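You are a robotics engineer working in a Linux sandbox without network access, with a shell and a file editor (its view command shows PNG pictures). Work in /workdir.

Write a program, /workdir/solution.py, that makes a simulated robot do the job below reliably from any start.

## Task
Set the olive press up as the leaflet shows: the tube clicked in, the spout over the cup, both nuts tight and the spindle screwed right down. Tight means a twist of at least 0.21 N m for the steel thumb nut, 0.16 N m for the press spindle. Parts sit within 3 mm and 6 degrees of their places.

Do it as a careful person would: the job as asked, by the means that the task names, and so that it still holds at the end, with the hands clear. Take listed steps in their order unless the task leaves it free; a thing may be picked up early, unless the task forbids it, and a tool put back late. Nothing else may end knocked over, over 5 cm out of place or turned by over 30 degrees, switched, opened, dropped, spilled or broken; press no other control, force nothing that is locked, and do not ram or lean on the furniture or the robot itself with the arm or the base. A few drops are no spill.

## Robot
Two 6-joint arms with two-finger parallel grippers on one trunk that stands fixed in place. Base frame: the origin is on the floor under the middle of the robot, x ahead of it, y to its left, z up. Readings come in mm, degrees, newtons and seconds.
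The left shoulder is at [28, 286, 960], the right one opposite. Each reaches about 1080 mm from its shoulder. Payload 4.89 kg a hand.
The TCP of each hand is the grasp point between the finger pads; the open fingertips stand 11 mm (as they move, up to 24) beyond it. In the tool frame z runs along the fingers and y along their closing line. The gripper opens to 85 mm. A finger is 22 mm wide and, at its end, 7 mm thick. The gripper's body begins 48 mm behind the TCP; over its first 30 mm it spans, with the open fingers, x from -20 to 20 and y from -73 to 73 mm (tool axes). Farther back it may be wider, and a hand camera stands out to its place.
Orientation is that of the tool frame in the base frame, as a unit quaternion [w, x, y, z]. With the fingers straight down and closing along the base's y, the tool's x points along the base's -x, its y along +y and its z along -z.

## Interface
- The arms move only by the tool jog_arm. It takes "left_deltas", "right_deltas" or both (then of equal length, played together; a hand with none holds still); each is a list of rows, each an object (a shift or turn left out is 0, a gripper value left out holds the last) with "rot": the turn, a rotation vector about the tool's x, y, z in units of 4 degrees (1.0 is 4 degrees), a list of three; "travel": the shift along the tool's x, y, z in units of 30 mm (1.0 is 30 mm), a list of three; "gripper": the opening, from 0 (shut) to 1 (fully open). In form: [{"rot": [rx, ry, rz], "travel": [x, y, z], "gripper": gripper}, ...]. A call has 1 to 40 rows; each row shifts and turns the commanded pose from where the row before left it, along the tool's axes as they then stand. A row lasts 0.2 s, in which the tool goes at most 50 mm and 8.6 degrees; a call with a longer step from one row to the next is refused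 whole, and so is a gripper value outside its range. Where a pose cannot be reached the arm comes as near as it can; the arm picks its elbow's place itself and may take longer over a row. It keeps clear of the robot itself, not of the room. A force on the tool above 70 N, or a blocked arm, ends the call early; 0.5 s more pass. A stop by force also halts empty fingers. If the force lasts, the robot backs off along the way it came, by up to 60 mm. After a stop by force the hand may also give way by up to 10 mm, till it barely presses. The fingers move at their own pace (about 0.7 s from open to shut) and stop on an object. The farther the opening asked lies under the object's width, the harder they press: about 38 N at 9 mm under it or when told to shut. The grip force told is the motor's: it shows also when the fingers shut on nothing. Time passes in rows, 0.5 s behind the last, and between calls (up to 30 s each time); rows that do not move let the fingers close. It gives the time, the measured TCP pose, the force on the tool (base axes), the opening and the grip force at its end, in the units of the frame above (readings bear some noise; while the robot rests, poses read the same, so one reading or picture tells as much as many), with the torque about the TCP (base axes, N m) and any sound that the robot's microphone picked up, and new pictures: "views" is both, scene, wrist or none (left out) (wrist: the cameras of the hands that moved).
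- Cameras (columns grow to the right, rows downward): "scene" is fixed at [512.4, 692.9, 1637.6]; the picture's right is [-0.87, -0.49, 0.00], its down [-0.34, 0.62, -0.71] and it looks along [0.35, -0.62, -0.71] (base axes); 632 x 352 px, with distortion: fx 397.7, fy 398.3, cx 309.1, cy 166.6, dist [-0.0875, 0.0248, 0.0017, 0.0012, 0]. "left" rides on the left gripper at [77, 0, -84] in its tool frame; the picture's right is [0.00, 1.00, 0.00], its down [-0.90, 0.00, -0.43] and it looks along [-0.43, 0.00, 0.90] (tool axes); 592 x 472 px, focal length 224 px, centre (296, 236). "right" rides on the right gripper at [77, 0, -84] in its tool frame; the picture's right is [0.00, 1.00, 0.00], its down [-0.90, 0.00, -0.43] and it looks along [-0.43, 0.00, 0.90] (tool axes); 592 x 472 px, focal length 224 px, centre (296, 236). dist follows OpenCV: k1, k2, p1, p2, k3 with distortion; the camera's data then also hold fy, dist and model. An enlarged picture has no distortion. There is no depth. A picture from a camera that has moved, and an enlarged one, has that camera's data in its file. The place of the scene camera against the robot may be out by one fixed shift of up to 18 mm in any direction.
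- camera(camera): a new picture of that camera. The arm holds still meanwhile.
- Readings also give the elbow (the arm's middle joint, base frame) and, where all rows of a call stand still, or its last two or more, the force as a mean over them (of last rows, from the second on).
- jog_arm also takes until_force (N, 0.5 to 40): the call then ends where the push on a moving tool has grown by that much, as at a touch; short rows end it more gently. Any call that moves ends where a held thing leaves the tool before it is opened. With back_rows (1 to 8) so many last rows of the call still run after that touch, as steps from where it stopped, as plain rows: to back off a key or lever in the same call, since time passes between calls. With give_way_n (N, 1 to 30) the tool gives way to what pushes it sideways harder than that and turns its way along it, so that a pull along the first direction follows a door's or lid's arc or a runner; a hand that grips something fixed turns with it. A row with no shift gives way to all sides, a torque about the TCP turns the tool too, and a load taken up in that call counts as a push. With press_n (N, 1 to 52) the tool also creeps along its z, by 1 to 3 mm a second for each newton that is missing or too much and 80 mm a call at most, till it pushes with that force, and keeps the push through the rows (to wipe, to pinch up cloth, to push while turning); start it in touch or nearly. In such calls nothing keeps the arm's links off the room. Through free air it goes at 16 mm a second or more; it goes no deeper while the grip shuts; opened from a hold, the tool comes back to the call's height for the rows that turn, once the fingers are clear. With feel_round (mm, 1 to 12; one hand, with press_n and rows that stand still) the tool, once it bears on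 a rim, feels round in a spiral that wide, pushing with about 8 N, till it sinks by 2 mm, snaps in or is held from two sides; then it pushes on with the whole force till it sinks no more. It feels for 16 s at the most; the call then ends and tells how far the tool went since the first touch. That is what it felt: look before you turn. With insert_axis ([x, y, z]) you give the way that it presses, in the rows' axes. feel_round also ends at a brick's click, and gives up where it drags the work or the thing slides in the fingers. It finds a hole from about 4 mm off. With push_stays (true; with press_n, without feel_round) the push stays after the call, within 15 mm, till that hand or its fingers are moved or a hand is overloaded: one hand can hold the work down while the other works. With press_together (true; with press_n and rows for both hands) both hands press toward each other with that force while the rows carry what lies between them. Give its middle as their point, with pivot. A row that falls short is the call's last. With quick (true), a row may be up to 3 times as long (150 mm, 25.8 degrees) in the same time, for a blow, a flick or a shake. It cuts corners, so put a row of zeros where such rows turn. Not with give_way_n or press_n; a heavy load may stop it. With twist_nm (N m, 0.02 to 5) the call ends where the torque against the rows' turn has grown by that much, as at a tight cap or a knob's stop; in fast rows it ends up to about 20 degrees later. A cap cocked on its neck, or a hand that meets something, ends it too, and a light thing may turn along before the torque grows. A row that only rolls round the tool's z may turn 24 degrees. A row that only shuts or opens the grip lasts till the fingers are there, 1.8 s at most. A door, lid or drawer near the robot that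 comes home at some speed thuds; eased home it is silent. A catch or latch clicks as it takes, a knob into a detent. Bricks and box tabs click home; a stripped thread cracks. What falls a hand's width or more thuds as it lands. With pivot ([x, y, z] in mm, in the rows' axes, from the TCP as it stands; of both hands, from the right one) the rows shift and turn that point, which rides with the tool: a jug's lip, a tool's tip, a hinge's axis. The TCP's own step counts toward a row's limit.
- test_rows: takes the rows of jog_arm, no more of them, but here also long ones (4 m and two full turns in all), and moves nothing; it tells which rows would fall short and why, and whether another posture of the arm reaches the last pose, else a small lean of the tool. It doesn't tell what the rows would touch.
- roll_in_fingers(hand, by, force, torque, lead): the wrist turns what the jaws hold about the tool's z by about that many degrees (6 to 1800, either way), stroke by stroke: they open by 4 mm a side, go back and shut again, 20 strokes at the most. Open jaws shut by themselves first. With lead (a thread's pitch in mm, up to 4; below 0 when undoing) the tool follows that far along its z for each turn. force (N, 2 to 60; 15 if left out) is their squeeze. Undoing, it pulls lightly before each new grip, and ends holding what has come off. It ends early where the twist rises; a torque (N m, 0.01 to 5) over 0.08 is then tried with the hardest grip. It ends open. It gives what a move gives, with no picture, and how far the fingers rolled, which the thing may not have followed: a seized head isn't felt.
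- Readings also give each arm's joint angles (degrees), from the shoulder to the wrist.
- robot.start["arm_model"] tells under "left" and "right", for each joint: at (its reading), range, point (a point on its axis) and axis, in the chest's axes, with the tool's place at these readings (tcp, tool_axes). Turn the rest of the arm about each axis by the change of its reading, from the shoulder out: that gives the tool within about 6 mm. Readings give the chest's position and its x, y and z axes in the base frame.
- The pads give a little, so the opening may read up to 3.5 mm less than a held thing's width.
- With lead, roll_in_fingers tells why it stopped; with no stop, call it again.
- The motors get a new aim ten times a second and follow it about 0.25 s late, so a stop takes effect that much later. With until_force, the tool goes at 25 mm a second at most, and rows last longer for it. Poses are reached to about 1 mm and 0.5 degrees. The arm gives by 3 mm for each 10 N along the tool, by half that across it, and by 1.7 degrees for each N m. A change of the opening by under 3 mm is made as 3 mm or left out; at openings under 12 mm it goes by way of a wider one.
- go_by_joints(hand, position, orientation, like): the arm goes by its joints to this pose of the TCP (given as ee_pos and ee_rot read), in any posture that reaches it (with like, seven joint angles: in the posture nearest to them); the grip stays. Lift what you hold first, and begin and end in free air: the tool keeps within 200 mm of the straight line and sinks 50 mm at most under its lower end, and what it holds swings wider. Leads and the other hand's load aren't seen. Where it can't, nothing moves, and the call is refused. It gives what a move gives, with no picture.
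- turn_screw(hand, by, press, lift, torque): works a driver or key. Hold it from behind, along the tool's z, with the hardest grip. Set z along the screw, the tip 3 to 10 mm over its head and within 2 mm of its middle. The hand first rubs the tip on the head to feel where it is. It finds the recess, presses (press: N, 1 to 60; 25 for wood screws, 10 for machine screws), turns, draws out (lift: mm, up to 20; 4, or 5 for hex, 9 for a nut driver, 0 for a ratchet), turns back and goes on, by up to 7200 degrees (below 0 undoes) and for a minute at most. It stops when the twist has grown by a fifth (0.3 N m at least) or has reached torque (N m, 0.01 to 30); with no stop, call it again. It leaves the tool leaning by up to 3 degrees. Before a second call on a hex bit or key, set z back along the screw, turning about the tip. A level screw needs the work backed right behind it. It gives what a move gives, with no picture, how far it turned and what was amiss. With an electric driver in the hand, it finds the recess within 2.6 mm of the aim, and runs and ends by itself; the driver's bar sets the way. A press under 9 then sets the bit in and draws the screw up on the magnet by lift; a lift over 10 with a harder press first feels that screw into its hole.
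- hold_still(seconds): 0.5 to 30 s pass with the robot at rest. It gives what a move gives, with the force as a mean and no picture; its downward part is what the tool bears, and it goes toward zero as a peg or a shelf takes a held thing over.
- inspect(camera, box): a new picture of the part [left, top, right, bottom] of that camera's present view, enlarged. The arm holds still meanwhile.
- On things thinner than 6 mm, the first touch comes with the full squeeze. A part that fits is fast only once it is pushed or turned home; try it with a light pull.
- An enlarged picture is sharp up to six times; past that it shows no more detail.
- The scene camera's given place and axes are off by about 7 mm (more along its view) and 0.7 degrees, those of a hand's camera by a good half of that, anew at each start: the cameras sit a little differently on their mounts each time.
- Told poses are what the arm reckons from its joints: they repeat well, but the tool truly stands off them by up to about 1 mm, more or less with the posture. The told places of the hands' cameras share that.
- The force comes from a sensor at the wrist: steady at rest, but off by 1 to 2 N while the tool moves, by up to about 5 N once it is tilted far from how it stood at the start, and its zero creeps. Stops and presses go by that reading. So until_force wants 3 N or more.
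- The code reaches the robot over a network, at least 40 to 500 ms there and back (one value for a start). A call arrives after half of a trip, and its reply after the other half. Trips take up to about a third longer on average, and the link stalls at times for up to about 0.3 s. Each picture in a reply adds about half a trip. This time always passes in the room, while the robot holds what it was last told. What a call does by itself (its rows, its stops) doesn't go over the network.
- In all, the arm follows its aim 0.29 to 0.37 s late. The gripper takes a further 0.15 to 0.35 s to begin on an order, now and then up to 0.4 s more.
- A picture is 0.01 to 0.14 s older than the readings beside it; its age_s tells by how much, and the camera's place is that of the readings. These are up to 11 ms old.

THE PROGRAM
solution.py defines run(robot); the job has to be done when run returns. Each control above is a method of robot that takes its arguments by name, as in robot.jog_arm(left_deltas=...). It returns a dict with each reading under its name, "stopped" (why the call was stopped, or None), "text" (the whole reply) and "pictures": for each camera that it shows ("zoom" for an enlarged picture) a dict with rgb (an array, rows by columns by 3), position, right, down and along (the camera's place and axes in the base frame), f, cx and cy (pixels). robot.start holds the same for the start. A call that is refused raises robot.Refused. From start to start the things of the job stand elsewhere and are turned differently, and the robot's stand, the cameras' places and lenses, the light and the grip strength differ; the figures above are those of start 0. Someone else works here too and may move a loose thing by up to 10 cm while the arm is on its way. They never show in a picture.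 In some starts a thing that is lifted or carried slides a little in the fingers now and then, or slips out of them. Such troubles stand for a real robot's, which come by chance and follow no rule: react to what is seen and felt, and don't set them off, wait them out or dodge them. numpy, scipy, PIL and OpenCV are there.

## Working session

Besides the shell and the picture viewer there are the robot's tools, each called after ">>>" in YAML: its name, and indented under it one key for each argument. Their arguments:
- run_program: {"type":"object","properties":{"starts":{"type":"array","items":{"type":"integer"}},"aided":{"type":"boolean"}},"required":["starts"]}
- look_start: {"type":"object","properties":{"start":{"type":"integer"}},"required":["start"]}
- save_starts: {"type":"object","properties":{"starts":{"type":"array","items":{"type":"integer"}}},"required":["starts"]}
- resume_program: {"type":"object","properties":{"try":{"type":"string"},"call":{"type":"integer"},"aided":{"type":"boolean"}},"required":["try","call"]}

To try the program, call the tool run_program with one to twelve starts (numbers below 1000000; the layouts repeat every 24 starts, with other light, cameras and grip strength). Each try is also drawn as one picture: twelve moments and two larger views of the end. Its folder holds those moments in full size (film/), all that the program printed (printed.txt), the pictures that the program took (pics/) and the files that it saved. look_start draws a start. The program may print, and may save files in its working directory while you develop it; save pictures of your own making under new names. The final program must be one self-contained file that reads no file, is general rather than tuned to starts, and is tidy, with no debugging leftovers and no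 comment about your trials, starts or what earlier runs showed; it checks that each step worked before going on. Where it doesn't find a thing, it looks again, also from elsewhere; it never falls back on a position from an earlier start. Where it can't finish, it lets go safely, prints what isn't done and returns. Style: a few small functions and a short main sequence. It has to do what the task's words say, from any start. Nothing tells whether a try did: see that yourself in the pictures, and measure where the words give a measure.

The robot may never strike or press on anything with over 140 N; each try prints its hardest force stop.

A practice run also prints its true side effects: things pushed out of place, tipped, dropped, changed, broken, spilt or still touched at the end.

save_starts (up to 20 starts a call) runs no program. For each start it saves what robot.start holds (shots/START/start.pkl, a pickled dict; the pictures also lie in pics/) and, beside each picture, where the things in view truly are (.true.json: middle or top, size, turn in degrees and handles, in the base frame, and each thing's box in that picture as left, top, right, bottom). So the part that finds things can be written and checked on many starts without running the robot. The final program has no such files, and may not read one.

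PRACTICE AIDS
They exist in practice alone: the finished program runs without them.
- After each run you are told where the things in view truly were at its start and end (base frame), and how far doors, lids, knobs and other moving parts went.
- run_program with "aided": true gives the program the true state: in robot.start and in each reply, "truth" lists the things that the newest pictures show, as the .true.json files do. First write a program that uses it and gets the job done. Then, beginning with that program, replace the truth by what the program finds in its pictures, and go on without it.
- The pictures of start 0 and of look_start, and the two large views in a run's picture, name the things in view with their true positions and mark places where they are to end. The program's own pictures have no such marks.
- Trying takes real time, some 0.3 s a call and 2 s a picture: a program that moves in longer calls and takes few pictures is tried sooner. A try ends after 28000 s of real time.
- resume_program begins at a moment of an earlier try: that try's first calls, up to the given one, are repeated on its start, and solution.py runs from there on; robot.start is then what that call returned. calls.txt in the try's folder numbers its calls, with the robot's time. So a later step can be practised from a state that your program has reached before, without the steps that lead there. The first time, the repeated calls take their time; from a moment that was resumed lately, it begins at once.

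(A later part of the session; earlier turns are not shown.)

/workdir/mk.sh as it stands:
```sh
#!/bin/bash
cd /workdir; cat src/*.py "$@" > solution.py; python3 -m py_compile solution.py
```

```bash
cd /workdir && cat src/50_parts.py src/60_look.py
```

```text
# ---------------------------------------------------------------- the parts

@dataclasses.dataclass
class Grasp:
    hold: np.ndarray        # the tool's pose in the part's frame
    width: float            # between the fingers
    opening: float          # of the fingers on their way to it
    cost: float


def grasp(fingertips, width, cost=0, spare=24):
    """The grasp in which the fingers end at a pose in the part's frame."""
    return Grasp(fingertips @ shift(z=-tip_length(width)), width, width + spare, cost)


def balls_at(points, radius):
    return np.c_[points, np.full(len(points), radius)]


@dataclasses.dataclass(eq=False)
class Part:
    name: str
    outline: object
    tint: tuple             # of its top
    balls: np.ndarray       # cover it
    rests: list             # (pose on the table with its top over the origin, yaws to search); the best comes last
    grasps: list = ()
    makeshifts: list = ()   # grasps that will only do to shift it on the table
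    symmetry: int = 0       # the least turn about its axis that leaves it as it was; 0 if it is round
    entry: float = 12       # from how far above its place it has to go straight down
    push: float = 4         # the force with which it is felt to be down
    slack: float = 2.7      # how far from its place it may be seen
    lookalikes: list = ()   # poses in its own frame that it is easily mistaken for
    close_outline: object = None

    def __post_init__(self):
        self.close_outline = self.close_outline or self.outline

    def turned(self, pose):
        """Poses that are all as good as this one."""
        return [pose @ spin('z', angle) @ spin('x', flip) for angle in range(0, 360, self.symmetry or 10)
                for flip in ((0, 180) if self.rests is IN_THE_RACK else (0,))]

    def aligned(self, pose, model):
        """The pose, turned about its axis as near to the model as makes no difference."""
        angle = bearing((inverse(pose) @ model)[:, 0])
        return pose @ spin('z', self.symmetry * round(angle / self.symmetry) if self.symmetry else angle)

    def blocks(self, pose):
        return [(x, y, 0, 0, 0, r, z + r) for x, y, z, r in carry_balls(pose, self.balls)]

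    def bounds(self, pose):
        """The middle and the radius of a ball about it."""
        middle = (self.balls[:, :3].min(axis=0) + self.balls[:, :3].max(axis=0)) / 2
        return carry(pose, middle), np.max(norm(self.balls[:, :3] - middle) + self.balls[:, 3])


PRESS_BALLS = np.vstack([balls_at([(0, y, z) for y in POSTS for z in range(810, 950, 15)], 14), (0, 0, 790, 90)])
UPRIGHT = [(np.eye(4), [0])]
IN_THE_RACK = [(shift(z=67) @ spin('y', -90), range(0, 180, 5))]

BED_PLATE = Part('press', bed_outline, RED, np.array([(0, 0, BED - 80, 80)]), [(shift(z=-TABLE), range(-20, 21, 4))])
STAND = Part('stand', stand_outline, DARK, balls_at([(x, y, 15) for x in (-15, 15) for y in (-15, 15)], 15), UPRIGHT)
CUP = Part('cup', cup_outline, BLUE, np.array([(0, 0, 20, 28)]), UPRIGHT,
           grasps=[grasp(shift(z=26) @ pointing(0, tilt), 54, tilt / 5) for tilt in (0, 12, 25)])
PAN = Part('pan', pan_outline, STEEL, np.vstack([balls_at([*ring(73, 21, 60), *ring(72, 3, 24)], 3), (-92, 0, 10, 13)]),
           [(np.eye(4), range(0, 360, 5))], symmetry=360, lookalikes=[spin('z', angle) for angle in (-9, -4.5, 4.5, 9)],
           grasps=[grasp(spin('z', angle) @ shift(73.5, 0, 8 + abs(tilt) / 6) @ pointing(90, tilt, roll), 3, abs(tilt) / 3)
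                   for angle in (140, 130, 120) for tilt in (0, -20, 20) for roll in (0, 180)])
TUBE = Part('tube', tube_outline, STEEL, balls_at([(0, 0, z) for z in (11, 31, 51)], 12),
            [(shift(-31, 0, 11) @ spin('y', 90), range(0, 360, 10))], entry=21, push=6, lookalikes=[shift(z=62) @ spin('x', 180)],
            grasps=[grasp(shift(9 - 11 * math.cos(math.radians(tilt)), 0, 42) @ pointing(0, tilt, roll), 22)
                    for tilt, roll in ((45, 0), (55, 0), (62, 180), (70, 180))],
            makeshifts=[grasp(shift(z=z) @ pointing(0, tilt, roll) @ shift(z=6), 22, abs(z - 31) / 3, spare=10)
                        for z in (31, 14, 48) for tilt in (50, 70, 90, 110, 130) for roll in (0, 180)],
            close_outline=functools.partial(tube_outline, tint=ANY))
MAT = Part('mat', mat_outline, OLIVE, balls_at([*ring(54, 0, 24), *ring(30, 0, 8)], 7), IN_THE_RACK, entry=27, slack=7,
           grasps=[grasp(shift(x=-40) @ pointing(0, 90, roll), 10) for roll in (90, -90)])
DISC = Part('disc', disc_outline, STEEL, balls_at([*ring(56, 0, 24), *ring(30, 0, 8)], 5), IN_THE_RACK, entry=27, slack=5,
            lookalikes=[shift(z=-4), shift(z=4)], close_outline=disc_face,
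            grasps=[grasp(shift(x=-40) @ pointing(0, 90, roll), 4) for roll in (90, -90)])
BLOCK = Part('block', block_outline, BROWN, np.vstack([balls_at(ring(50, 6, 20), 9), (0, 0, 15, 23)]), UPRIGHT, entry=24, push=6,
             grasps=[grasp(shift(z=18 + tilt / 6) @ pointing(0, tilt), 46, tilt / 5) for tilt in (0, 15, 30)])
BEAM = Part('beam', beam_outline, RED, balls_at([(x, y, 12) for x in (-9, 9) for y in range(-114, 115, 19)], 13),
            [(np.eye(4), range(0, 180, 3))], symmetry=180, entry=42, push=15,
            grasps=[grasp(shift(0, tilt / 6 - y, 4 + tilt / 7) @ pointing(90, tilt, roll), 40, tilt / 8 + y / 2, spare=16)
                    for y in (0, 30) for tilt, roll in ((15, 0), (30, 0), (45, 0), (30, 180), (45, 180), (55, 180))],
            makeshifts=[grasp(shift(0, y, 4 + abs(lean) / 2 + tilt / 7) @ spin('y', lean) @ pointing(90, tilt), 40,
                              abs(lean) + abs(y) / 2, spare=16)
                        for y in (0, -30, 30, -60, 60) for lean in (0, -8, 8, -15, 15, -21, 21) for tilt in (0, 25)])
NUT = Part('nut', nut_outline, STEEL, balls_at(ring(7, 8, 6), 9), [(shift(-8, 0, 15) @ spin('y', 90), ()), *UPRIGHT],
           push=5, close_outline=nut_body,
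           grasps=[grasp(shift(tilt / 15, 0, 3 + tilt / 7) @ pointing(0, tilt), 30, tilt / 8, spare=20) for tilt in (20, 30, 40, 50)],
           makeshifts=[grasp(shift(x, 0, z) @ pointing(0, tilt, roll), 30, spare=10) for roll in (0, 180)
                       for x, z, tilt in ((0, 5, 0), (5, 10, 65), (5, 11, 90), (6, 8, 130), (5, 9, 140), (3, 10, 155))])
SPINDLE = Part('spindle', spindle_outline, BLACK,
               np.vstack([balls_at(ring(18, 64, 6), 10), balls_at([(0, 0, z) for z in (8, 24, 40)], 9)]),
               [(shift(z=3), range(0, 60, 10)), (shift(-55, 0, 7.5) @ spin('y', 74), range(0, 360, 8))],
               symmetry=60, entry=27, push=8, lookalikes=[spin('z', angle) for angle in (20, 40)],
               grasps=[grasp(shift(z=z) @ pointing(0, tilt, roll) @ shift(z=14), 55, tilt / 10 + 2 * (z - 65), spare=16)
                       for z in (65, 70) for tilt in (28, 40, 55, 70, 85) for roll in (0, 180)],
               makeshifts=[*(grasp(shift(-12, 0, 65) @ pointing(0, 90, roll), 16, spare=16) for roll in (90, -90)),
                           *(grasp(shift(z=36) @ pointing(0, tilt, roll) @ shift(z=6), 16, 25) for tilt in (110, 135) for roll in (0, 180))])
# ---------------------------------------------------------------- looking

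# Stiffnesses of three shifts, three turns and the part's turn about its own axis.
ON_A_LEVEL = (0.2, 0.2, 20, 20, 20, 0.1, 0.05)     # a part that rests, in the base's axes
IN_THE_JAWS = (0.1, 0.6, 0.1, 1.5, 0.2, 1.5, 0.1)   # a part that is held, in the tool's axes
IN_THE_PRESS = (0.1, 0.1, 0.3, 1, 1, 0.1, 0.05)     # a part that has been fitted, in the base's axes
ANYHOW = (0.05, 0.05, 0.05, 0.05, 0.05, 0.05, 0.05)
VIEWS = ((820, 340, 520, 0, 6), (850, 100, 500, 10, 12), (800, 420, 440, 35, 22))   # x, y, distance, azimuth, tilt


@dataclasses.dataclass(eq=False)
class Thing:
    """A part as seen somewhere, with a mark from 0 to 1 for how well it matched."""
    part: Part
    pose: np.ndarray
    mark: float
    astray: bool = False    # whether it may lie anyhow and anywhere

    def covers(self, other):
        hull = cv2.convexHull(carry(self.pose, self.part.balls[:, :3])[:, :2].astype(np.float32))
        middle = other.part.bounds(other.pose)[0]
        return cv2.pointPolygonTest(hull, tuple(middle[:2]), True) > -10 - self.part.balls[:, 3].min()


def refine(outline, pictures, guess, axes, stiffness, reaches):
    """Moves a guessed pose, along and about the given axes, until the outline lies on the pictures' edges."""
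    def place(values, _=None):
        return axes @ nudge(values[:6]) @ inverse(axes) @ guess @ spin('z', values[6])

    values, share = fit(outline, pictures, place, stiffness, reaches)
    return place(values), share


def identify(picture, part, guess, lookalikes, reaches=(6, 4, 2, 1, 1)):
    """The part as it rests near the guess."""
    def attempt(start):
        pose, share = refine(part.outline, [picture], start, shift(*part.bounds(guess)[0]), ON_A_LEVEL, reaches)
        return Thing(part, part.aligned(pose, guess), share * max(0, colour_match(picture, part.outline, pose)[0]))

    return max((attempt(guess @ other) for other in (np.eye(4), *lookalikes)), key=lambda thing: thing.mark)


def look_at(arm, part, guess, lookalikes=()):
    middle, radius = part.bounds(guess)
    return identify(arm.snap(middle, radius + 15), part, guess, lookalikes)


def look_with_both(arm, part, guesses, axes, stiffness):
    """The part as both hands' cameras see it near one of the guesses, by this arm's reckoning."""
    middle, radius = part.bounds(guesses[0])
    pictures = [each.snap(middle, radius + 12) for each in (arm, arm.other)]
    pictures[1].camera = arm.press @ inverse(arm.other.press) @ pictures[1].camera
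    fits = [refine(part.close_outline, pictures, guess, axes, stiffness, (radius / 8 + 4, 5, 3, 2, 1, 1)) for guess in guesses]
    pose, share = max(fits, key=lambda fitted: fitted[1])
    return Thing(part, part.aligned(pose, guesses[0]), share)


def stand_back(arm):
    """Both hands go out of the way, to where their cameras see the press."""
    for each in (arm, arm.other):
        each.stand_by()
        if each.opening < 80:
            each.grip(85)
    arm.feel()


def look_in_press(arm, part, seat):
    """The part as it is seen at its seat."""
    stand_back(arm)
    goal = arm.press @ seat
    return look_with_both(arm, part, [goal @ other for other in (np.eye(4), *part.lookalikes)], shift(*part.bounds(goal)[0]), IN_THE_PRESS)


def overview(arm, view, middle_y=0):
    x, y, distance, azimuth, tilt = view
    target = np.array([x, middle_y + arm.outwards * y, TABLE])
    arm.other.stand_by()
    arm.go(arm.viewpoint(target, distance, pointing(-arm.outwards * azimuth, tilt)))
    if arm.opening < 80:
        arm.grip(85)
    arm.feel()
    picture = arm.snap(target, 340)
    if arm.wood is None:
        arm.wood = picture.wood = wood_colour(picture)
    return picture


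def slots_beside(mats):
    """The places in the rack next to these mats and between them."""
    poses = [mat.pose @ shift(z=step * SLOT_PITCH) for mat in mats for step in (-1, 1, -2, 2, -3, 3)]
    taken = [mat.pose for mat in mats]
    return [pose for n, pose in enumerate(poses) if all(norm((pose - other)[:3, 3]) > 25 for other in taken + poses[:n])]


def look_round(arm, view, parts):
    """Notes which of the parts stand on this arm's half of the table, and where."""
    picture = overview(arm, view, arm.press[1, 3])
    x, y, _ = carry(inverse(arm.press), TABLE_TOP).T
    beside_press = (x < -160) | (abs(y) > 135) & ((x < 140) | (abs(y) > 250))
    in_reach = norm((TABLE_TOP - carry(MIRROR[arm.side], SHOULDER))[:, :2]) < 1040
    area = TABLE_TOP[(abs(arm.outwards * y - 320) < 350) & beside_press & in_reach]
    picture.hiders = np.vstack([picture.hiders, carry_balls(arm.press, PRESS_BALLS)])
    things = []
    for group in (set(parts) - {DISC}, set(parts) & {DISC}, {STAND}):
        candidates = []
        for part in group:
            mats = [thing for thing in things if thing.part is MAT]
            guesses = slots_beside(mats) if part is DISC else search(picture, part, area, 2 + 2 * parts.count(part))
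            candidates += [identify(picture, part, guess, (), (4, 2, 1.5)) for guess in guesses]
        for thing in sorted(candidates, key=lambda thing: -thing.mark):
            wanted = sum(other.part is thing.part for other in things) < max(1, parts.count(thing.part))
            if wanted and thing.mark > 0.15 and not any(other.covers(thing) or thing.covers(other) for other in things):
                things.append(thing)
    log('round', arm.side, *(f'{t.part.name} {t.part.bounds(t.pose)[0][:2].round()} {t.mark:.2f};' for t in things))
    for thing in arm.things:
        arm.blocks.pop(thing, None)
    arm.things = things
    arm.blocks.update({thing: thing.part.blocks(thing.pose) for thing in things})
    arm.blocks['rack'] += [(*thing.pose[:2, 3], bearing(thing.pose[:, 2]), 26, 52, 0, RACK_TOP)
                           for thing in things if thing.part in (MAT, DISC)]


def find(arms, part, parts):
    """The arm that has the part before it, and the part as it sees it; parts are all that are still loose."""
    def marks(arm):
        return [thing.mark for thing in arm.things if thing.part is part] + [0]

    for view, arm in itertools.product(VIEWS, sorted(arms, key=lambda arm: -max(marks(arm)))):
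        look_round(arm, view, parts)
        for thing in (thing for thing in arm.things if thing.part is part):
            closer = look_at(arm, part, thing.pose, part.lookalikes)
            log('closer', part.name, closer.pose[:3, 3], closer.mark)
            if closer.mark > 0.25:
                thing.pose = closer.pose
                return arm, thing
    raise Trouble(f'the {part.name} was not found')


def watch(arms):
    """Each hand's whole view of the table."""
    stand_back(arms[0])
    return [arm.snap(carry(arm.press, (0, 0, BED)), 2000) for arm in arms]


def difference(old, new):
    """An image of how much a picture differs from an earlier one, from 0 to 1."""
    pixels = np.dstack(np.indices(new.rgb.shape[:2])[::-1]) - new.centre
    rays = np.dstack([pixels / new.f, np.ones(new.rgb.shape[:2])])
    was = old.sample(old.project(carry(new.camera, 600 * rays)))
    was, now = (cv2.GaussianBlur(np.sqrt(image), (0, 0), 0.8) for image in (was, new.rgb))
    beyond = np.maximum(now - cv2.dilate(was, None), cv2.erode(was, None) - now).max(axis=2)
    return cv2.GaussianBlur(np.clip(beyond / 0.6 - 0.3, 0, 1), (0, 0), 1.5)


def likely_poses(part, spots, change):
    """The poses of a part, with its middle at one of the spots, that cover the most change; some for each way up."""
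    middle, poses = part.bounds(np.eye(4))[0], []
    for pitch in (0, 90, 180):
        attitudes = [spin('z', yaw) @ spin('y', pitch) @ shift(*-middle) for yaw in range(0, 360, 15)]
        marks = [change(spots[:, None] + carry(attitude, part.balls[:, :3])).mean(axis=1) for attitude in attitudes]
        ranked = sorted(zip(marks, attitudes), key=lambda entry: -entry[0].max())
        poses += [(mark.max(), shift(*spots[mark.argmax()]) @ attitude) for mark, attitude in ranked[:12 if pitch == 90 else 6]]
    return [pose for _, pose in sorted(poses, key=lambda entry: -entry[0])]


def examine(arm, part, guesses):
    """The part as it is seen from three sides, near one of the guesses."""
    (middle, radius), pictures = part.bounds(guesses[0]), []
    arm.other.stand_by()
    for azimuth, tilt in ((10, 12), (-25, 35), (55, 38), (20, 45), (0, 30), (35, 25)):
        with contextlib.suppress(Trouble):
            arm.go(arm.viewpoint(middle, 330, pointing(-arm.outwards * azimuth, tilt)))
            arm.feel()
            pictures.append(arm.snap(middle, radius + 40))
        if len(pictures) == 3:
            break
    fits = [refine(part.close_outline, pictures, guess, shift(*part.bounds(guess)[0]), ANYHOW, (12, 9, 6, 4, 3, 2, 1, 1))
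            for guess in guesses if len(pictures) > 1]
    return Thing(part, *max(fits, key=lambda fitted: fitted[1], default=(guesses[0], 0)), astray=True)


def find_stray(arms, part, before):
    """Like find, for a part that has fallen or been set down since the pictures from before; None if it is not seen."""
    images = [(new, difference(old, new)) for old, new in zip(before, watch(arms))]

    def change(points):
        return np.mean([picture.sample(picture.project(points), image) for picture, image in images], axis=0)

    room = TABLE_TOP[::2, None] + np.outer(range(8, 210, 6), (0, 0, 1))
    spots = np.vstack([piece[change(piece) > 0.15] for piece in np.array_split(room, 8)])
    height = np.concatenate([gaps(balls_at(piece, 0), arms[0].obstacles()) for piece in np.array_split(spots, 20)])
    spots = spots[(height > -3) & (height < 35)]
    for _ in range(4):
        if not len(spots):
            break
        middle, radius = part.bounds(likely_poses(part, spots[::len(spots) // 2000 + 1], change)[0])
        near = norm(spots - middle) < 20 + radius / 3
        arm = max(arms, key=lambda arm: arm.outwards * (middle[1] - arm.press[1, 3]))
        thing = examine(arm, part, likely_poses(part, spots[near], change))
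        log('stray', part.name, middle, '->', part.bounds(thing.pose)[0], thing.pose[:3, 2], thing.mark, truth(part.name))
        if thing.mark > 0.6:
            arm.things.append(thing)
            arm.blocks[thing] = part.blocks(thing.pose)
            return arm, thing
        spots = spots[~near]
    return None


def calibrate(arm, press):
    """Sees the press from several sides, which gives both its pose and how the camera sits on the hand."""
    target, pictures = carry(press, (-40, 0, 800)), []
    arm.other.stand_by()
    for distance, azimuth, tilt, roll in ((330, 20, 30, -85), (300, 20, 45, 0), (350, 15, 33, 130), (560, 60, 42, 0)):
        arm.go(arm.viewpoint(target, distance, pointing(-arm.outwards * azimuth, tilt, -arm.outwards * roll)))
        arm.feel()
        pictures.append(arm.snap(target, 175))

    def place(values, picture):
        return picture.camera @ inverse(picture.told @ nudge(values[3:])) @ press @ shift(*values[:2]) @ spin('z', values[2])

    values, share = fit(press_outline, pictures, place, [0, 0, 0] + [0.02] * 6, (12, 8, 5, 3, 2, 1.5, 1, 1))
    log('calibrate', arm.side, values, share)
    if share > 0.55:
        arm.correction, arm.press = nudge(values[3:]), press @ shift(*values[:2]) @ spin('z', values[2])
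        arm.rest = arm.joints
    return share > 0.55


def press_blocks(press):
    def block(x, y, *size):
        return (*carry(press, (x, y, 0))[:2], bearing(press[:, 0]), *size)

    return [block(-40, 0, 120, 135, 0, BOARD), block(0, 0, 20, 125, 0, 800), block(0, 0, 0, 0, 80, PAN_FLOOR),
            block(0, 0, 0, 0, 5, PAN_FLOOR + 16), block(RING_X, 0, 0, 0, 28, BOARD + 4),
            *(block(0, y, 0, 0, 9, SHOULDERS) for y in POSTS), *(block(0, y, 0, 0, 4, STUD_TOPS) for y in POSTS),
            block(330, 0, 150, 250, 0, 800), block(350, 0, 130, 250, 0, 1010)]


def survey(arms, parts):
    """Finds the press, calibrates both cameras on it and notes what stands about."""
    for view, arm in itertools.product(VIEWS[1:] + VIEWS[:1], arms):
        for guess in search(overview(arm, view), BED_PLATE, TABLE_TOP, 1):
            log('press', guess[:2, 3], bearing(guess[:, 0]))
            arm.blocks['press'] = press_blocks(guess)
            arm.blocks['unseen'] = [(*TABLE_BLOCK[:6], 870)]
            if calibrate(arm, guess) and calibrate(arm.other, arm.press):
                arm.blocks['press'] = press_blocks(arm.press)
                for each in (arm.other, arm):
                    look_round(each, VIEWS[0], parts)
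                del arm.blocks['unseen']
                return
    raise Trouble('the press was not found')
```

```bash
cd /workdir && cat src/70_handle.py src/80_steps.py
```

```text
# ---------------------------------------------------------------- taking and placing

BACK = shift(z=-70)                             # from a grasp to the pose before it
LIFT = 45                                       # how far a part is first lifted straight up
HOVER = 20                                      # how far over its entry it is carried


@dataclasses.dataclass
class Plan:
    ease: float
    grasp: Grasp
    flipped: bool           # whether the wrist is turned over
    here: np.ndarray        # the part's pose when it is taken
    goal: np.ndarray = None  # and when it is let go


def easiest(arm, poses, way, flipped, opening, rise, blocks):
    """Of these poses of a part, the one that suits the arm best in this grasp, and how well it does."""
    tools = [pose @ way.hold for pose in poses]
    marks = [arm.ease((tool, tool @ BACK, shift(z=rise) @ tool), flipped, opening, blocks) for tool in tools]
    return poses[np.argmax(marks)], max(marks)


def ways_to_take(arm, thing, grasps, blocks):
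    """Plans for those of the grasps in which the arm can get at a thing."""
    plans = []
    for way, flipped in itertools.product(grasps, (False, True)):
        here, ease = easiest(arm, thing.part.turned(thing.pose), way, flipped, way.opening, LIFT, blocks)
        plans.append(Plan(ease - way.cost - 10 * flipped, way, flipped, here))
    return [plan for plan in plans if plan.ease > -math.inf]


def best_plan(arm, part, ways, place, blocks):
    """The best of the ways to take a part that also get it to this place, or None."""
    plans = []
    for plan in ways:
        goal, ease = easiest(arm, part.turned(place), plan.grasp, plan.flipped, plan.grasp.width + 8, part.entry + HOVER, blocks)
        plans.append(dataclasses.replace(plan, ease=plan.ease + ease, goal=goal))
    return max((plan for plan in plans if plan.ease > -math.inf), key=lambda plan: plan.ease, default=None)


def plan_move(arm, thing, place, blocks):
    """A way to take a thing straight to its place, or None."""
    return best_plan(arm, thing.part, ways_to_take(arm, thing, thing.part.grasps, blocks), place, blocks)


def plan_shift(arm, thing, place, blocks):
    """A way to shift a thing to a free spot of the table from which it can be taken to its place, or None."""
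    part = thing.part
    ways = ways_to_take(arm, thing, [*part.grasps, *part.makeshifts], blocks) if part.makeshifts else []
    ways = sorted(ways, key=lambda plan: -plan.ease)[:12]
    for (rest, _), x, y, yaw in itertools.product(part.rests[::-1], (800, 730), (400, 320, 480), (0, 45, -45, 90, -90, 135, -135, 180)):
        spot = shift(x, arm.outwards * y, TABLE) @ spin('z', yaw) @ rest
        if ways and gaps(carry_balls(spot, part.balls), blocks).min() > 40:
            plan = best_plan(arm, part, ways, spot, blocks)
            if plan and plan_move(arm, Thing(part, spot, 1), place, blocks):
                return plan
    return None


def reach(arm, tool, part):
    """Goes forward, with care, to a pose in which the open fingers stand about a part."""
    arm.settle(tool @ shift(z=-50))
    if arm.follow(tool, step=5, until_force=6):
        raise Trouble(f'the fingers met something at the {part.name}')


def close_on(arm, way, part):
    arm.grip(way.width - 12)
    if not max(way.width - 5, 1.5) < arm.opening < way.width + 6:
        raise Trouble(f'the fingers missed the {part.name}')


def take(arm, thing, plan):
    """Grips the thing and lifts it; the arm then knows it as its load."""
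    part, here = thing.part, plan.here
    arm.other.stand_by()
    arm.grip(plan.grasp.opening)
    arm.go(here @ plan.grasp.hold @ BACK, plan.flipped)
    if not thing.astray:
        arm.feel()
        seen = look_at(arm, part, here, [other for other in part.lookalikes if other[2, 2] > 0])
        log('seen', part.name, between(here, seen.pose), seen.mark)
        if seen.mark < 0.15 or norm(between(here, seen.pose)) > 15:
            raise Trouble(f'the {part.name} is no longer where it was')
        here = seen.pose
    tool = here @ plan.grasp.hold
    reach(arm, tool, part)
    close_on(arm, plan.grasp, part)
    log('grip', part.name, arm.opening, arm.force)
    arm.blocks.pop(thing, None)
    arm.origin = here
    carry_as(arm, part, here)
    arm.move(shift(z=LIFT) @ tool, step=12)


def carry_as(arm, part, pose):
    arm.held = inverse(arm.pose) @ pose
    arm.load = [carry_balls(arm.held, part.balls)]


def check_hold(arm, part):
    """Measures how the part sits in the fingers."""
    arm.feel()
    guess, pads = arm.pose @ arm.held, arm.pose @ shift(z=15)
    sight = unit((pads - arm.pose @ arm.mount)[:3, 3])
    guesses = [guess, *(guess @ other for other in part.lookalikes), *(shift(*step * sight) @ guess for step in (-5, 5)),
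               *(pads @ spin('y', angle) @ inverse(pads) @ guess for angle in (-9, 9))]
    seen = look_with_both(arm, part, guesses, pads, IN_THE_JAWS)
    log('hold', part.name, between(pads, seen.pose @ inverse(guess) @ pads), seen.mark)
    if seen.mark < 0.3:
        raise Trouble(f'the {part.name} has shifted in the fingers')
    carry_as(arm, part, seen.pose)


def lower(arm, part, goal, beyond):
    """Takes the held part down to a touch, giving way to the side where it binds; returns its height over the goal."""
    tool = goal @ inverse(arm.held)
    arm.settle(shift(z=part.entry) @ tool)
    free, aside = arm.feel(), np.zeros(2)
    for height in np.arange(part.entry - 3, -beyond - 1, -3):
        if arm.follow(*[shift(*aside, height) @ tool] * 3):
            raise Trouble(f'the {part.name} could not be lowered ({arm.reply["stopped"]})')
        push = arm.force - free
        log('   down', height, arm.pose[:3, 3] - tool[:3, 3], push)
        if push[2] > part.push:
            arm.move(shift(*aside, max(height, arm.pose[2, 3] - tool[2, 3] - 1)) @ tool)
            break
        aside = np.clip(aside + push[:2] / 6, -3, 3)
    log('lower', arm.pose[:3, 3] - tool[:3, 3], push, aside)
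    return arm.pose[2, 3] - tool[2, 3]


def release(arm, by=12):
    arm.grip(arm.opening + by)
    arm.load, arm.held = [], None
    arm.move(arm.aim @ BACK, step=10)


def go_over(arm, part, goal):
    """Carries the held part to above a goal."""
    arm.go(shift(z=part.entry + HOVER) @ goal @ inverse(arm.held), arm.joints[4] < 0)


def set_aside(arm, part, spot):
    go_over(arm, part, spot)
    lower(arm, part, spot, beyond=15)
    release(arm)


def fit_in(arm, part, goal):
    """Lowers the held part into its place, trying to the sides where it will not go in, and lets go.

    A layer is not lowered to a touch, as a finger is under it; it slides down the tube by itself.
    """
    blocks, layer = arm.obstacles('table') - (0, 0, 0, 0, 0, 0, 3), part.rests is IN_THE_RACK
    go_over(arm, part, goal)
    for x, y in ((0, 0), (0, 0), (1.5, 0), (-1.5, 0), (0, 1.5), (0, -1.5)):
        check_hold(arm, part)
        tool = goal @ inverse(arm.held)
        if arm.ease((tool, shift(z=part.entry) @ tool), arm.joints[4] < 0, arm.opening, blocks) == -math.inf:
            break
        if lower(arm, part, shift(x, y) @ goal, beyond=0 if layer else 8) < 2.2:
            return release(arm, 8 if layer else 12)
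        arm.move(shift(z=part.entry + HOVER / 2) @ tool, step=8)
    raise Trouble(f'the {part.name} would not go into its place')


def bring(seer, thing, seat):
    """Takes a thing to its seat in the press and returns the arm that did so.

    Where no grasp will do for that, it only shifts the thing to a better spot, and returns None.
    """
    for arm, planner in itertools.product((seer, seer.other), (plan_move, plan_shift)):
        plan = planner(arm, thing, arm.press @ seat, arm.obstacles(thing, 'table'))
        if plan:
            log('plan', thing.part.name, arm.side, planner.__name__, plan.ease, *(backward(arm.side, T @ plan.grasp.hold, plan.flipped).round() for T in (plan.here, plan.goal)))
            take(arm, thing, plan)
            if planner is plan_shift:
                return set_aside(arm, thing.part, plan.goal)
            fit_in(arm, thing.part, plan.goal)
            return arm
    raise Trouble(f'there is no way to take the {thing.part.name}')


def back_off(arm, part):
    """Puts back what the hand still holds, or draws the empty hand away."""
    if arm.held is not None:
        arm.follow(shift(z=30) @ arm.aim, step=8)
        with contextlib.suppress(Trouble):
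            set_aside(arm, part, arm.origin)
    if arm.held is None and gaps(arm.balls(), arm.obstacles()).min() < 70:
        arm.grip(arm.opening + 14)
        arm.follow(arm.aim @ BACK, step=10)


@contextlib.contextmanager
def attempt(arms, part):
    """After a mishap with a part, gets the hands clear so that the step can be tried again."""
    try:
        yield
    except Trouble as trouble:
        print(f'Mishap: {trouble}.')
        log('TROUBLE', trouble, truth(part.name))
        for arm in arms:
            back_off(arm, part)


# ---------------------------------------------------------------- the steps

TUBE_TOP = 878.0
LOWEST_RELEASE, FINGER_ROOM = 860.0, 25.0       # for a level layer with a finger under it: over the pan's rim, over the stack
PAN_SEAT = shift(0.9, 0.6, BED)                 # the layers settle towards the hand that lets them go, so it leans the other way


@dataclasses.dataclass
class Thread:
    length: float           # from its first bite to tight
    pitch: float
    torque: float           # N m, with a margin over what counts as tight
    grasps: list


NUT_THREAD = Thread(7.5, 1.25, 0.33, NUT.grasps[:3])
SPINDLE_THREAD = Thread(12, 2, 0.28, [grasp(shift(z=65) @ pointing(0, tilt) @ shift(z=12), 51, tilt / 8) for tilt in (20, 30, 40)])


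def sits(thing, goal):
    """Whether a thing is seen to be in this pose."""
    part = thing.part
    miss = min((between(goal, pose) for pose in part.turned(thing.pose)), key=lambda miss: norm(miss[3:]))
    turn = miss[3:] if part.symmetry >= 180 else miss[3:5]
    if norm(miss[:3]) < 30: log('sits', part.name, miss, thing.mark, truth(part.name, z=goal[2, 3]))
    return thing.mark > 0.25 and norm(miss[:3]) < part.slack and norm(turn) < 4.5


def put(arms, loose, part, seat, release_at=None):
    """Gets a loose part into its seat, which is given in the press's frame, and sees that it is there."""
    before, astray = watch(arms), False
    for _ in range(10):
        for arm in arms:
            arm.origin = None
        with attempt(arms, part):
            arm, thing = astray and find_stray(arms, part, before) or find(arms, part, loose)
            if not sits(thing, arm.press @ seat):
                arm = bring(arm, thing, seat if release_at is None else release_at)
                if arm is None:
                    continue
                if not sits(look_in_press(arm, part, seat), arm.press @ seat):
                    raise Trouble(f'the {part.name} does not sit right')
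            loose.remove(part)
            arm.blocks.pop(thing, None)
            arm.blocks[part, len(loose)] = part.blocks(arm.press @ seat)
            save_state(f'{13 - len(loose)}{part.name}', arms, [p.name for p in loose])
            return arm
        astray = astray or any(arm.origin is not None for arm in arms)
    raise Trouble(f'the {part.name} is not in its place')


def press_down(arm, top):
    """Presses on a point with the edge of the shut fingers until something snaps."""
    blocks = np.array(arm.blocks['press'], float)
    tools = [(tilt, top @ pointing(azimuth, tilt) @ shift(-11, 0, -tip_length(0))) for azimuth in range(-60, 61, 15) for tilt in (15, 25, 35)]
    _, tool = max(tools, key=lambda entry: arm.ease((entry[1], shift(z=30) @ entry[1]), False, 0, blocks) - entry[0] / 5)
    arm.grip(0)
    arm.go(shift(z=30) @ tool)
    arm.settle(shift(z=8) @ tool)
    free = arm.feel()
    for depth in range(0, 52, 4):
        if arm.follow(shift(z=-depth) @ tool) or 'snap' in arm.sounds or arm.force[2] - free[2] > 52 or arm.pose[2, 3] < tool[2, 3] - 9:
            break
    log('click', depth, arm.force - free, arm.pose[:3, 3] - tool[:3, 3], tool[:3, 2])
    arm.move(shift(z=30) @ tool, step=10)


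def click_tube(arm, seat):
    """Presses the tube home; returns where its axis then stands in the press's frame."""
    for _ in range(4):
        tube = look_in_press(arm, TUBE, seat)
        if 'snap' in arm.sounds + arm.other.sounds and sits(tube, arm.press @ seat):
            return shift(*(inverse(arm.press) @ tube.pose)[:2, 3])
        with attempt([arm], TUBE):
            press_down(arm, shift(*tube.pose[:2, 3], TUBE_TOP))
    raise Trouble('the tube has not clicked in')


def stack_layers(arms, loose, axis):
    """Threads mats and disc on the tube; returns the height of the stack's top."""
    top = PAN_FLOOR
    for part in (MAT, MAT, DISC, MAT, MAT):
        thickness = part.grasps[0].width
        put(arms, loose, part, axis @ shift(z=top + thickness / 2), axis @ shift(z=max(LOWEST_RELEASE, top + FINGER_ROOM)))
        top += thickness
    return top


def plan_strokes(arms, seat, thread, blocks):
    """The arm, the grasp, the part's pose at the start of a stroke and the stroke's angle that suit best."""
    plans = []
    for arm, way, swing, azimuth in itertools.product(arms, thread.grasps, (60, 90, 120), range(-30, 121, 15)):
        start = arm.press @ seat @ spin('z', azimuth)
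        tools = [start @ shift(z=height) @ spin('z', -angle) @ way.hold
                 for angle in range(0, swing + 1, 30) for height in (1.5, thread.length + 25)]
        plans.append((arm.ease(tools, False, way.width + 14, blocks) + swing / 6 - way.cost, arm, way, start, swing))
    ease, *plan = max(plans, key=lambda plan: plan[0])
    log('strokes', ease, plan[0].side, plan[1].cost * 8, bearing(plan[2][:, 0]), plan[3])
    if ease == -math.inf:
        raise Trouble('there is no room to turn')
    return plan


def twist(arm, axis):
    """The torque with which the tool turns a thing clockwise about an upright axis."""
    return arm.moment[2] + np.cross((arm.pose - axis)[:3, 3] / 1000, arm.force)[2]


def stroke(arm, part, thread, way, start, angles):
    """Grips, turns clockwise, lets go and swings back; returns the angle, whether it met a stop and the last torque.

    It turns through the angles, or with none in small steps up to the thread's torque.
    """
    def helix(turns, sink=0):
        return [start @ shift(z=-sink - thread.pitch * turn / 360) @ spin('z', -turn) @ way.hold for turn in turns]

    free = twist(arm, start)
    close_on(arm, way, part)
    if angles:
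        stopped = bool(arm.follow(*helix(angles, 1), twist_nm=0.2))
    else:
        for tool in helix(range(2, 26, 2)):
            arm.follow(tool)
            log('    step', twist(arm, start) - free)
            if twist(arm, start) - free > thread.torque + 0.05:
                break
        stopped = twist(arm, start) - free > 0.7 * thread.torque
    angle, torque = -bearing((inverse(start) @ arm.pose @ inverse(way.hold))[:, 0]), twist(arm, start)
    arm.grip(way.width + 14)
    torque -= twist(arm, start)
    arm.move(*helix(np.linspace(angle, 0, math.ceil(abs(angle) / 6.9) + 2), thread.pitch * angle / 720))
    return angle, stopped, torque


def tighten(arms, part, seat, thread, height, blocks):
    """Turns a part that stands this high over its seat down its thread, until the torque is reached."""
    arm, way, start, swing = plan_strokes(arms, seat, thread, blocks)
    arm.grip(way.width + 14)
    arm.go(start @ shift(z=height) @ way.hold @ BACK)
    reach(arm, start @ shift(z=height) @ way.hold, part)
    stopped = False
    while height > -2.5:
        step = 6 if height > 1.2 else 3
        angle, stopped, torque = stroke(arm, part, thread, way, start @ shift(z=height), () if stopped else range(step, swing + 1, step))
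        height -= thread.pitch * max(angle, 10) / 360
        log('stroke', angle, stopped, torque, height, arm.force, truth(part.name, z=920))
        if torque > thread.torque:
            return arm.move(arm.aim @ BACK, step=10)
    raise Trouble(f'the {part.name} turns without getting tight')


def screw_down(arms, loose, part, seat, thread):
    """Sets a nut or the spindle on its thread and screws it right down."""
    height = thread.length
    arm = put(arms, loose, part, shift(z=height) @ seat)
    for _ in range(4):
        with attempt(arms, part):
            tighten(arms, part, seat, thread, height, arm.obstacles('table', (part, len(loose))))
            if sits(look_in_press(arm, part, seat), arm.press @ seat):
                return
        seen = max((look_in_press(arm, part, shift(z=rise) @ seat) for rise in np.linspace(0, thread.length, 4)), key=lambda thing: thing.mark)
        height = np.clip(seen.pose[2, 3] - seat[2, 3], 0, thread.length)
    raise Trouble(f'the {part.name} is not tight')


def set_up(arms, loose):
    survey(arms, loose)
    put(arms, loose, CUP, shift(RING_X, 0, BOARD))
    put(arms, loose, PAN, PAN_SEAT)
    tube_seat = PAN_SEAT @ shift(z=PAN_FLOOR - BED)
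    axis = click_tube(put(arms, loose, TUBE, tube_seat @ shift(z=1)), tube_seat)
    top = stack_layers(arms, loose, axis)
    put(arms, loose, BLOCK, shift(*axis[:2, 3] / 2, top))
    put(arms, loose, BEAM, shift(z=SHOULDERS))
    for y in POSTS:
        screw_down(arms, loose, NUT, shift(0, y, BEAM_TOP), NUT_THREAD)
    screw_down(arms, loose, SPINDLE, shift(z=top + 37), SPINDLE_THREAD)
```

```bash
cd /workdir && cat dev/harness.py dev/drop.py dev/dA.py dev/full.py dev/lib.py dev/lg.sh
```

```text
import pickle, os, time
np.set_printoptions(suppress=True, precision=2, linewidth=200)
_LOG = open('log.txt', 'w')
_ST = dict(calls=0, clock=0, n=0, truth=None)
def log(*a):
    _LOG.write(f"[{_ST['calls']} {_ST['clock']:.0f}s] " + ' '.join(f'{x:.2f}' if isinstance(x, float) else str(x) for x in a) + '\n'); _LOG.flush()
class Wrap:
    def __init__(s, robot): s._r = robot; s.start = _ST['start'] = robot.start; s.Refused = robot.Refused
    def __getattr__(s, k):
        f = getattr(s._r, k)
        def g(**kw):
            _ST['calls'] += 1
            r = f(**kw)
            _ST['clock'] = r.get('clock', _ST['clock'])
            if r.get('truth'): _ST['truth'] = r['truth']
            for l in r.get('text', '').split('\n'):
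                if l and not l.startswith(('clock', 'left_', 'right_', 'chest')) and k != 'inspect' and 'as much as was asked' not in l and 'joints allow' not in l and 'stops so far' not in l: log('   TEXT', l[:230])
            if r.get('stopped') and 'as much as was asked' not in r['stopped']:
                for h in ('left', 'right'):
                    if h + '_deltas' in kw: log('   at', np.array(r[h + '_ee_pos']), r[h + '_force'], r[h + '_opening'])
            return r
        return g
def _slim(p):
    d = dict(vars(p)); d['rgb'] = d['rgb'].astype(np.uint8); return d
def _shot(tag, pictures, items, data=None):
    _ST['n'] += 1; ims = []
    for pic in pictures:
        im = np.ascontiguousarray(pic.rgb[..., ::-1].astype(np.uint8))
        for outline, pose in items:
            e = outline(carry(inverse(pose), pic.camera[:3, 3])); X = carry(pose, e[:, :3])
            for u, k in zip(pic.project(X), pic.shows(X)):
                cv2.circle(im, tuple(int(round(a * 8)) for a in np.clip(u, -999, 9999)), 8, (0, 255, 0) if k else (255, 0, 255), -1, cv2.LINE_AA, 3)
        cv2.putText(im, f"{_ST['calls']} {tag}", (4, 20), 0, 0.7, (0, 255, 255), 2); ims.append(im)
    name = f"f{_ST['calls']:04d}_{tag.split()[0]}"
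    cv2.imwrite(name + '.jpg', np.hstack(ims))
    pickle.dump(([_slim(p) for p in pictures], [T for _, T in items], data), open(name + '.pkl', 'wb'))
_PICS = []
_snap = Arm.snap
def _snap2(self, *a):
    _PICS.append(_snap(self, *a)); del _PICS[:-4]; return _PICS[-1]
Arm.snap = _snap2
_look_at, _look_round, _both = look_at, look_round, look_with_both
def look_at(arm, part, guess, *a, **k):
    t = _look_at(arm, part, guess, *a, **k); _shot(f'look_{part.name} {t.mark:.2f}', _PICS[-1:], [(part.outline, t.pose)], guess); return t
def look_round(arm, *a):
    _look_round(arm, *a); _shot('round', _PICS[-1:], [(t.part.outline, t.pose) for t in arm.things], arm.press)
def look_with_both(arm, part, guesses, axes, stiffness):
    t = _both(arm, part, guesses, axes, stiffness)
    _shot(f"{'hold' if stiffness is IN_THE_JAWS else 'seat'}_{part.name} {t.mark:.2f}", _PICS[-2:], [(part.close_outline, t.pose)], (guesses, axes, arm.press, _ST['truth'])); return t
_find_stray, _examine, _watch = find_stray, examine, watch
def watch(arms):
    _ST['watch'] = _watch(arms); return _ST['watch']
def examine(arm, part, guesses):
    _PICS.clear(); t = _examine(arm, part, guesses)
    if _PICS: _shot(f'examine_{part.name} {t.mark:.2f}', _PICS[-3:], [(part.close_outline, t.pose)], (guesses, arm.press, _ST['truth']))
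    return t
def find_stray(arms, part, before):
    n = _ST['calls']; save_state(f'stray{n}', arms, part.name)
    try: return _find_stray(arms, part, before)
    finally: pickle.dump(([_slim(p) for p in before], [_slim(p) for p in _ST['watch']], _ST['truth']), open(f'f{n:04d}_watch_{part.name}.pkl', 'wb'))
def truth(*names, z=None):
    return sorted({(*map(int, t['centre']), int(t['yaw']), t['tilt']) for t in _ST['truth'] or [] if t['name'].split()[-1] in names and t['name'] != 'spindle block' and (z is None or -6 < t['centre'][2] - z < 120)})
_KEYS = ('load', 'correction', 'aim', 'mount', 'press', 'held', 'pose', 'joints', 'opening', 'wood', 'rest')
def save_state(name, arms, extra=None):
    log('STATE', name)
    arms = sorted(arms, key=lambda A: A.side)
    things = [[(t.part.name, t.pose, t.mark) for t in A.things] for A in arms]
    pickle.dump(dict(calls=_ST['calls'], clock=_ST['clock'], blocks={(k if isinstance(k, str) else (k[0].name, k[1])): v for k, v in arms[0].blocks.items() if isinstance(k, (str, tuple))}, things=things, extra=extra,
                     arms=[{k: getattr(A, k) for k in _KEYS} for A in arms], start={k: v for k, v in _ST['start'].items() if k != 'truth'}), open(f'state_{name}.pkl', 'wb'))
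def load_state(robot, path):
    st = pickle.load(open(path, 'rb'))
    now = getattr(robot, 'start', None)
    robot.start = _ST['start'] = st['start']
    st['blocks'] = {(k if isinstance(k, str) else (globals()[k[0].upper()], k[1])): v for k, v in st['blocks'].items()}
    L, R = Arm(robot, 'left', st['blocks']), Arm(robot, 'right', st['blocks']); L.other, R.other = R, L
    for A, d, things in zip((L, R), st['arms'], st['things']):
        A.__dict__.update(d); A.things = [Thing(globals()[n.upper()], T, m) for n, T, m in things]
        A.blocks.update({t: t.part.blocks(t.pose) for t in A.things})
        if now and A.side + '_ee_pos' in now:
            was = A.pose; A.read(now)
            if norm(between(was, A.pose)) > 1: log('RESUME DIFFERS', A.side, between(was, A.pose)); A.aim = A.pose
    _ST['calls'] = st['calls']
    return L, R, st['extra']
def truth_poses(start):
    import json, glob
    seen = {}
    if not isinstance(start, int): seen = {(t['name'], tuple(t['centre'])): t for t in start}
    for f in glob.glob(f'/workdir/shots/{start}/pics/*.true.json') if isinstance(start, int) else []:
        for t in json.load(open(f))['things']: seen[(t['name'], tuple(t['centre']))] = t
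    out = {}
    for (n, c), t in sorted(seen.items()):
        n = n if n == 'spindle block' else n.split()[-1]
        T = shift(*c) @ spin('z', t['yaw'])
        T = dict(pan=T @ spin('z', 90) @ shift(14.5, 0, -12), beam=T @ spin('z', 90) @ shift(z=-12), tube=T @ spin('y', 90) @ shift(z=-31),
                 spindle=T @ spin('z', -90) @ spin('y', t['tilt']) @ shift(z=-36.5), mat=T @ spin('z', 90) @ spin('y', 90), disc=T @ spin('z', 90) @ spin('y', 90)).get(n, T @ shift(z=740 - c[2]))
        out.setdefault(n, []).append(T)
    return out
def new_cell(robot):
    blocks = {'table': [TABLE_BLOCK], 'unseen': [(*TABLE_BLOCK[:6], 945)], 'rack': []}
    L, R = Arm(robot, 'left', blocks), Arm(robot, 'right', blocks); L.other, R.other = R, L
    return L, R
_DROPS = {}
_travel = Arm.travel
_take = take
_RNG = np.random.default_rng()
def take(arm, thing, plan):
    _ST['part'] = thing.part.name; _ST['astray'] = thing.astray; _take(arm, thing, plan)
_fit_in = fit_in
def fit_in(arm, part, goal):
    if _DROPS.get(part.name, 0) > 0:
        _DROPS[part.name] -= 1
        way = arm.route(backward(arm.side, shift(z=part.entry + HOVER) @ goal @ inverse(arm.held), arm.joints[4] < 0))
        k = max(1, int(len(way) * _RNG.uniform(0.02, 1.0) ** 0.7))
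        arm.move(*(forward(arm.side, j)[0] for j in way[:k]), step=45)
        log('DROP', part.name, k, len(way), arm.pose[:3, 3])
        arm.grip(arm.opening + 10); arm.load, arm.held = [], None
        raise Trouble('dropped on purpose')
    _fit_in(arm, part, goal)
def run(robot):
    import traceback
    robot = Wrap(robot)
    L, R = new_cell(robot); arms = (R, L)
    loose = [CUP, PAN, TUBE, MAT, MAT, DISC, MAT, MAT, BLOCK, BEAM, NUT, NUT, SPINDLE]
    _DROPS['tube'] = 3
    try:
        survey(arms, loose)
        put(arms, loose, CUP, shift(RING_X, 0, BOARD))
        put(arms, loose, PAN, PAN_SEAT)
        tube_seat = PAN_SEAT @ shift(z=PAN_FLOOR - BED)
        axis = click_tube(put(arms, loose, TUBE, tube_seat @ shift(z=1)), tube_seat)
        log('DONE', axis[:2, 3])
    except Exception: log('FAILED', traceback.format_exc()[-900:])
def run(robot):
    import traceback
    robot = Wrap(robot)
    L, R = new_cell(robot)
    try: set_up((R, L), [CUP, PAN, TUBE, MAT, MAT, DISC, MAT, MAT, BLOCK, BEAM, NUT, NUT, SPINDLE]); log('DONE')
    except Exception: log('FAILED', traceback.format_exc()[-900:])
import glob,pickle,sys,json
sys.path.insert(0,'/workdir/dev')
from mont import mont
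exec(''.join(open(f).read() for f in sorted(glob.glob('/workdir/src/*.py'))))
np.set_printoptions(suppress=True,precision=2,linewidth=170)
def P(d):
    p=Picture.__new__(Picture); p.__dict__.update(d); p.rgb=p.rgb.astype(np.float32); return p
def draw(pic,outline,pose,scale=1,im=None,col=(0,255,0),crop=False):
    if im is None: im=cv2.resize(pic.rgb[...,::-1].astype(np.uint8),None,fx=scale,fy=scale,interpolation=cv2.INTER_CUBIC)
    e=outline(carry(inverse(pose),pic.camera[:3,3])); X=carry(pose,e[:,:3]); s=pic.shows(X)
    U=(pic.project(X)+0.5)*scale-0.5
    for u,k in zip(U,s):
        cv2.circle(im,tuple(int(round(a*8)) for a in np.clip(u,-999,9999)),8,col if k else (255,0,255),-1,cv2.LINE_AA,3)
    if crop:
        a=np.maximum(U.min(0)-crop,0).astype(int); b=(U.max(0)+crop).astype(int); im=im[a[1]:b[1],a[0]:b[0]]
    return im
exec('def truth_poses'+open('/workdir/dev/harness.py').read().split('def truth_poses')[1].split('def new_cell')[0])
def startpic(s,side):
    d=pickle.load(open(f'/workdir/shots/{s}/start.pkl','rb')); p=Picture(d['pictures'][side],np.eye(4),np.empty((0,4))); return p
def log(*a): print(*(f'{x:.2f}' if isinstance(x,float) else x for x in a))
_ST={}
exec('def load_state'+open('/workdir/dev/harness.py').read().split('def load_state')[1].split('def truth_poses')[0])
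def state(p): return load_state(type('R',(),{})(),p)
def shot(pat):
    ps,T,data=pickle.load(open(glob.glob(pat)[0],'rb')); return [P(p) for p in ps],T,data
#!/bin/bash
grep -v -e 'joints allow' -e 'stops so far' "$1"
```

```bash
cd /workdir && ./mk.sh dev/harness.py dev/drop.py dev/dA.py
```

```text
(no output)
```

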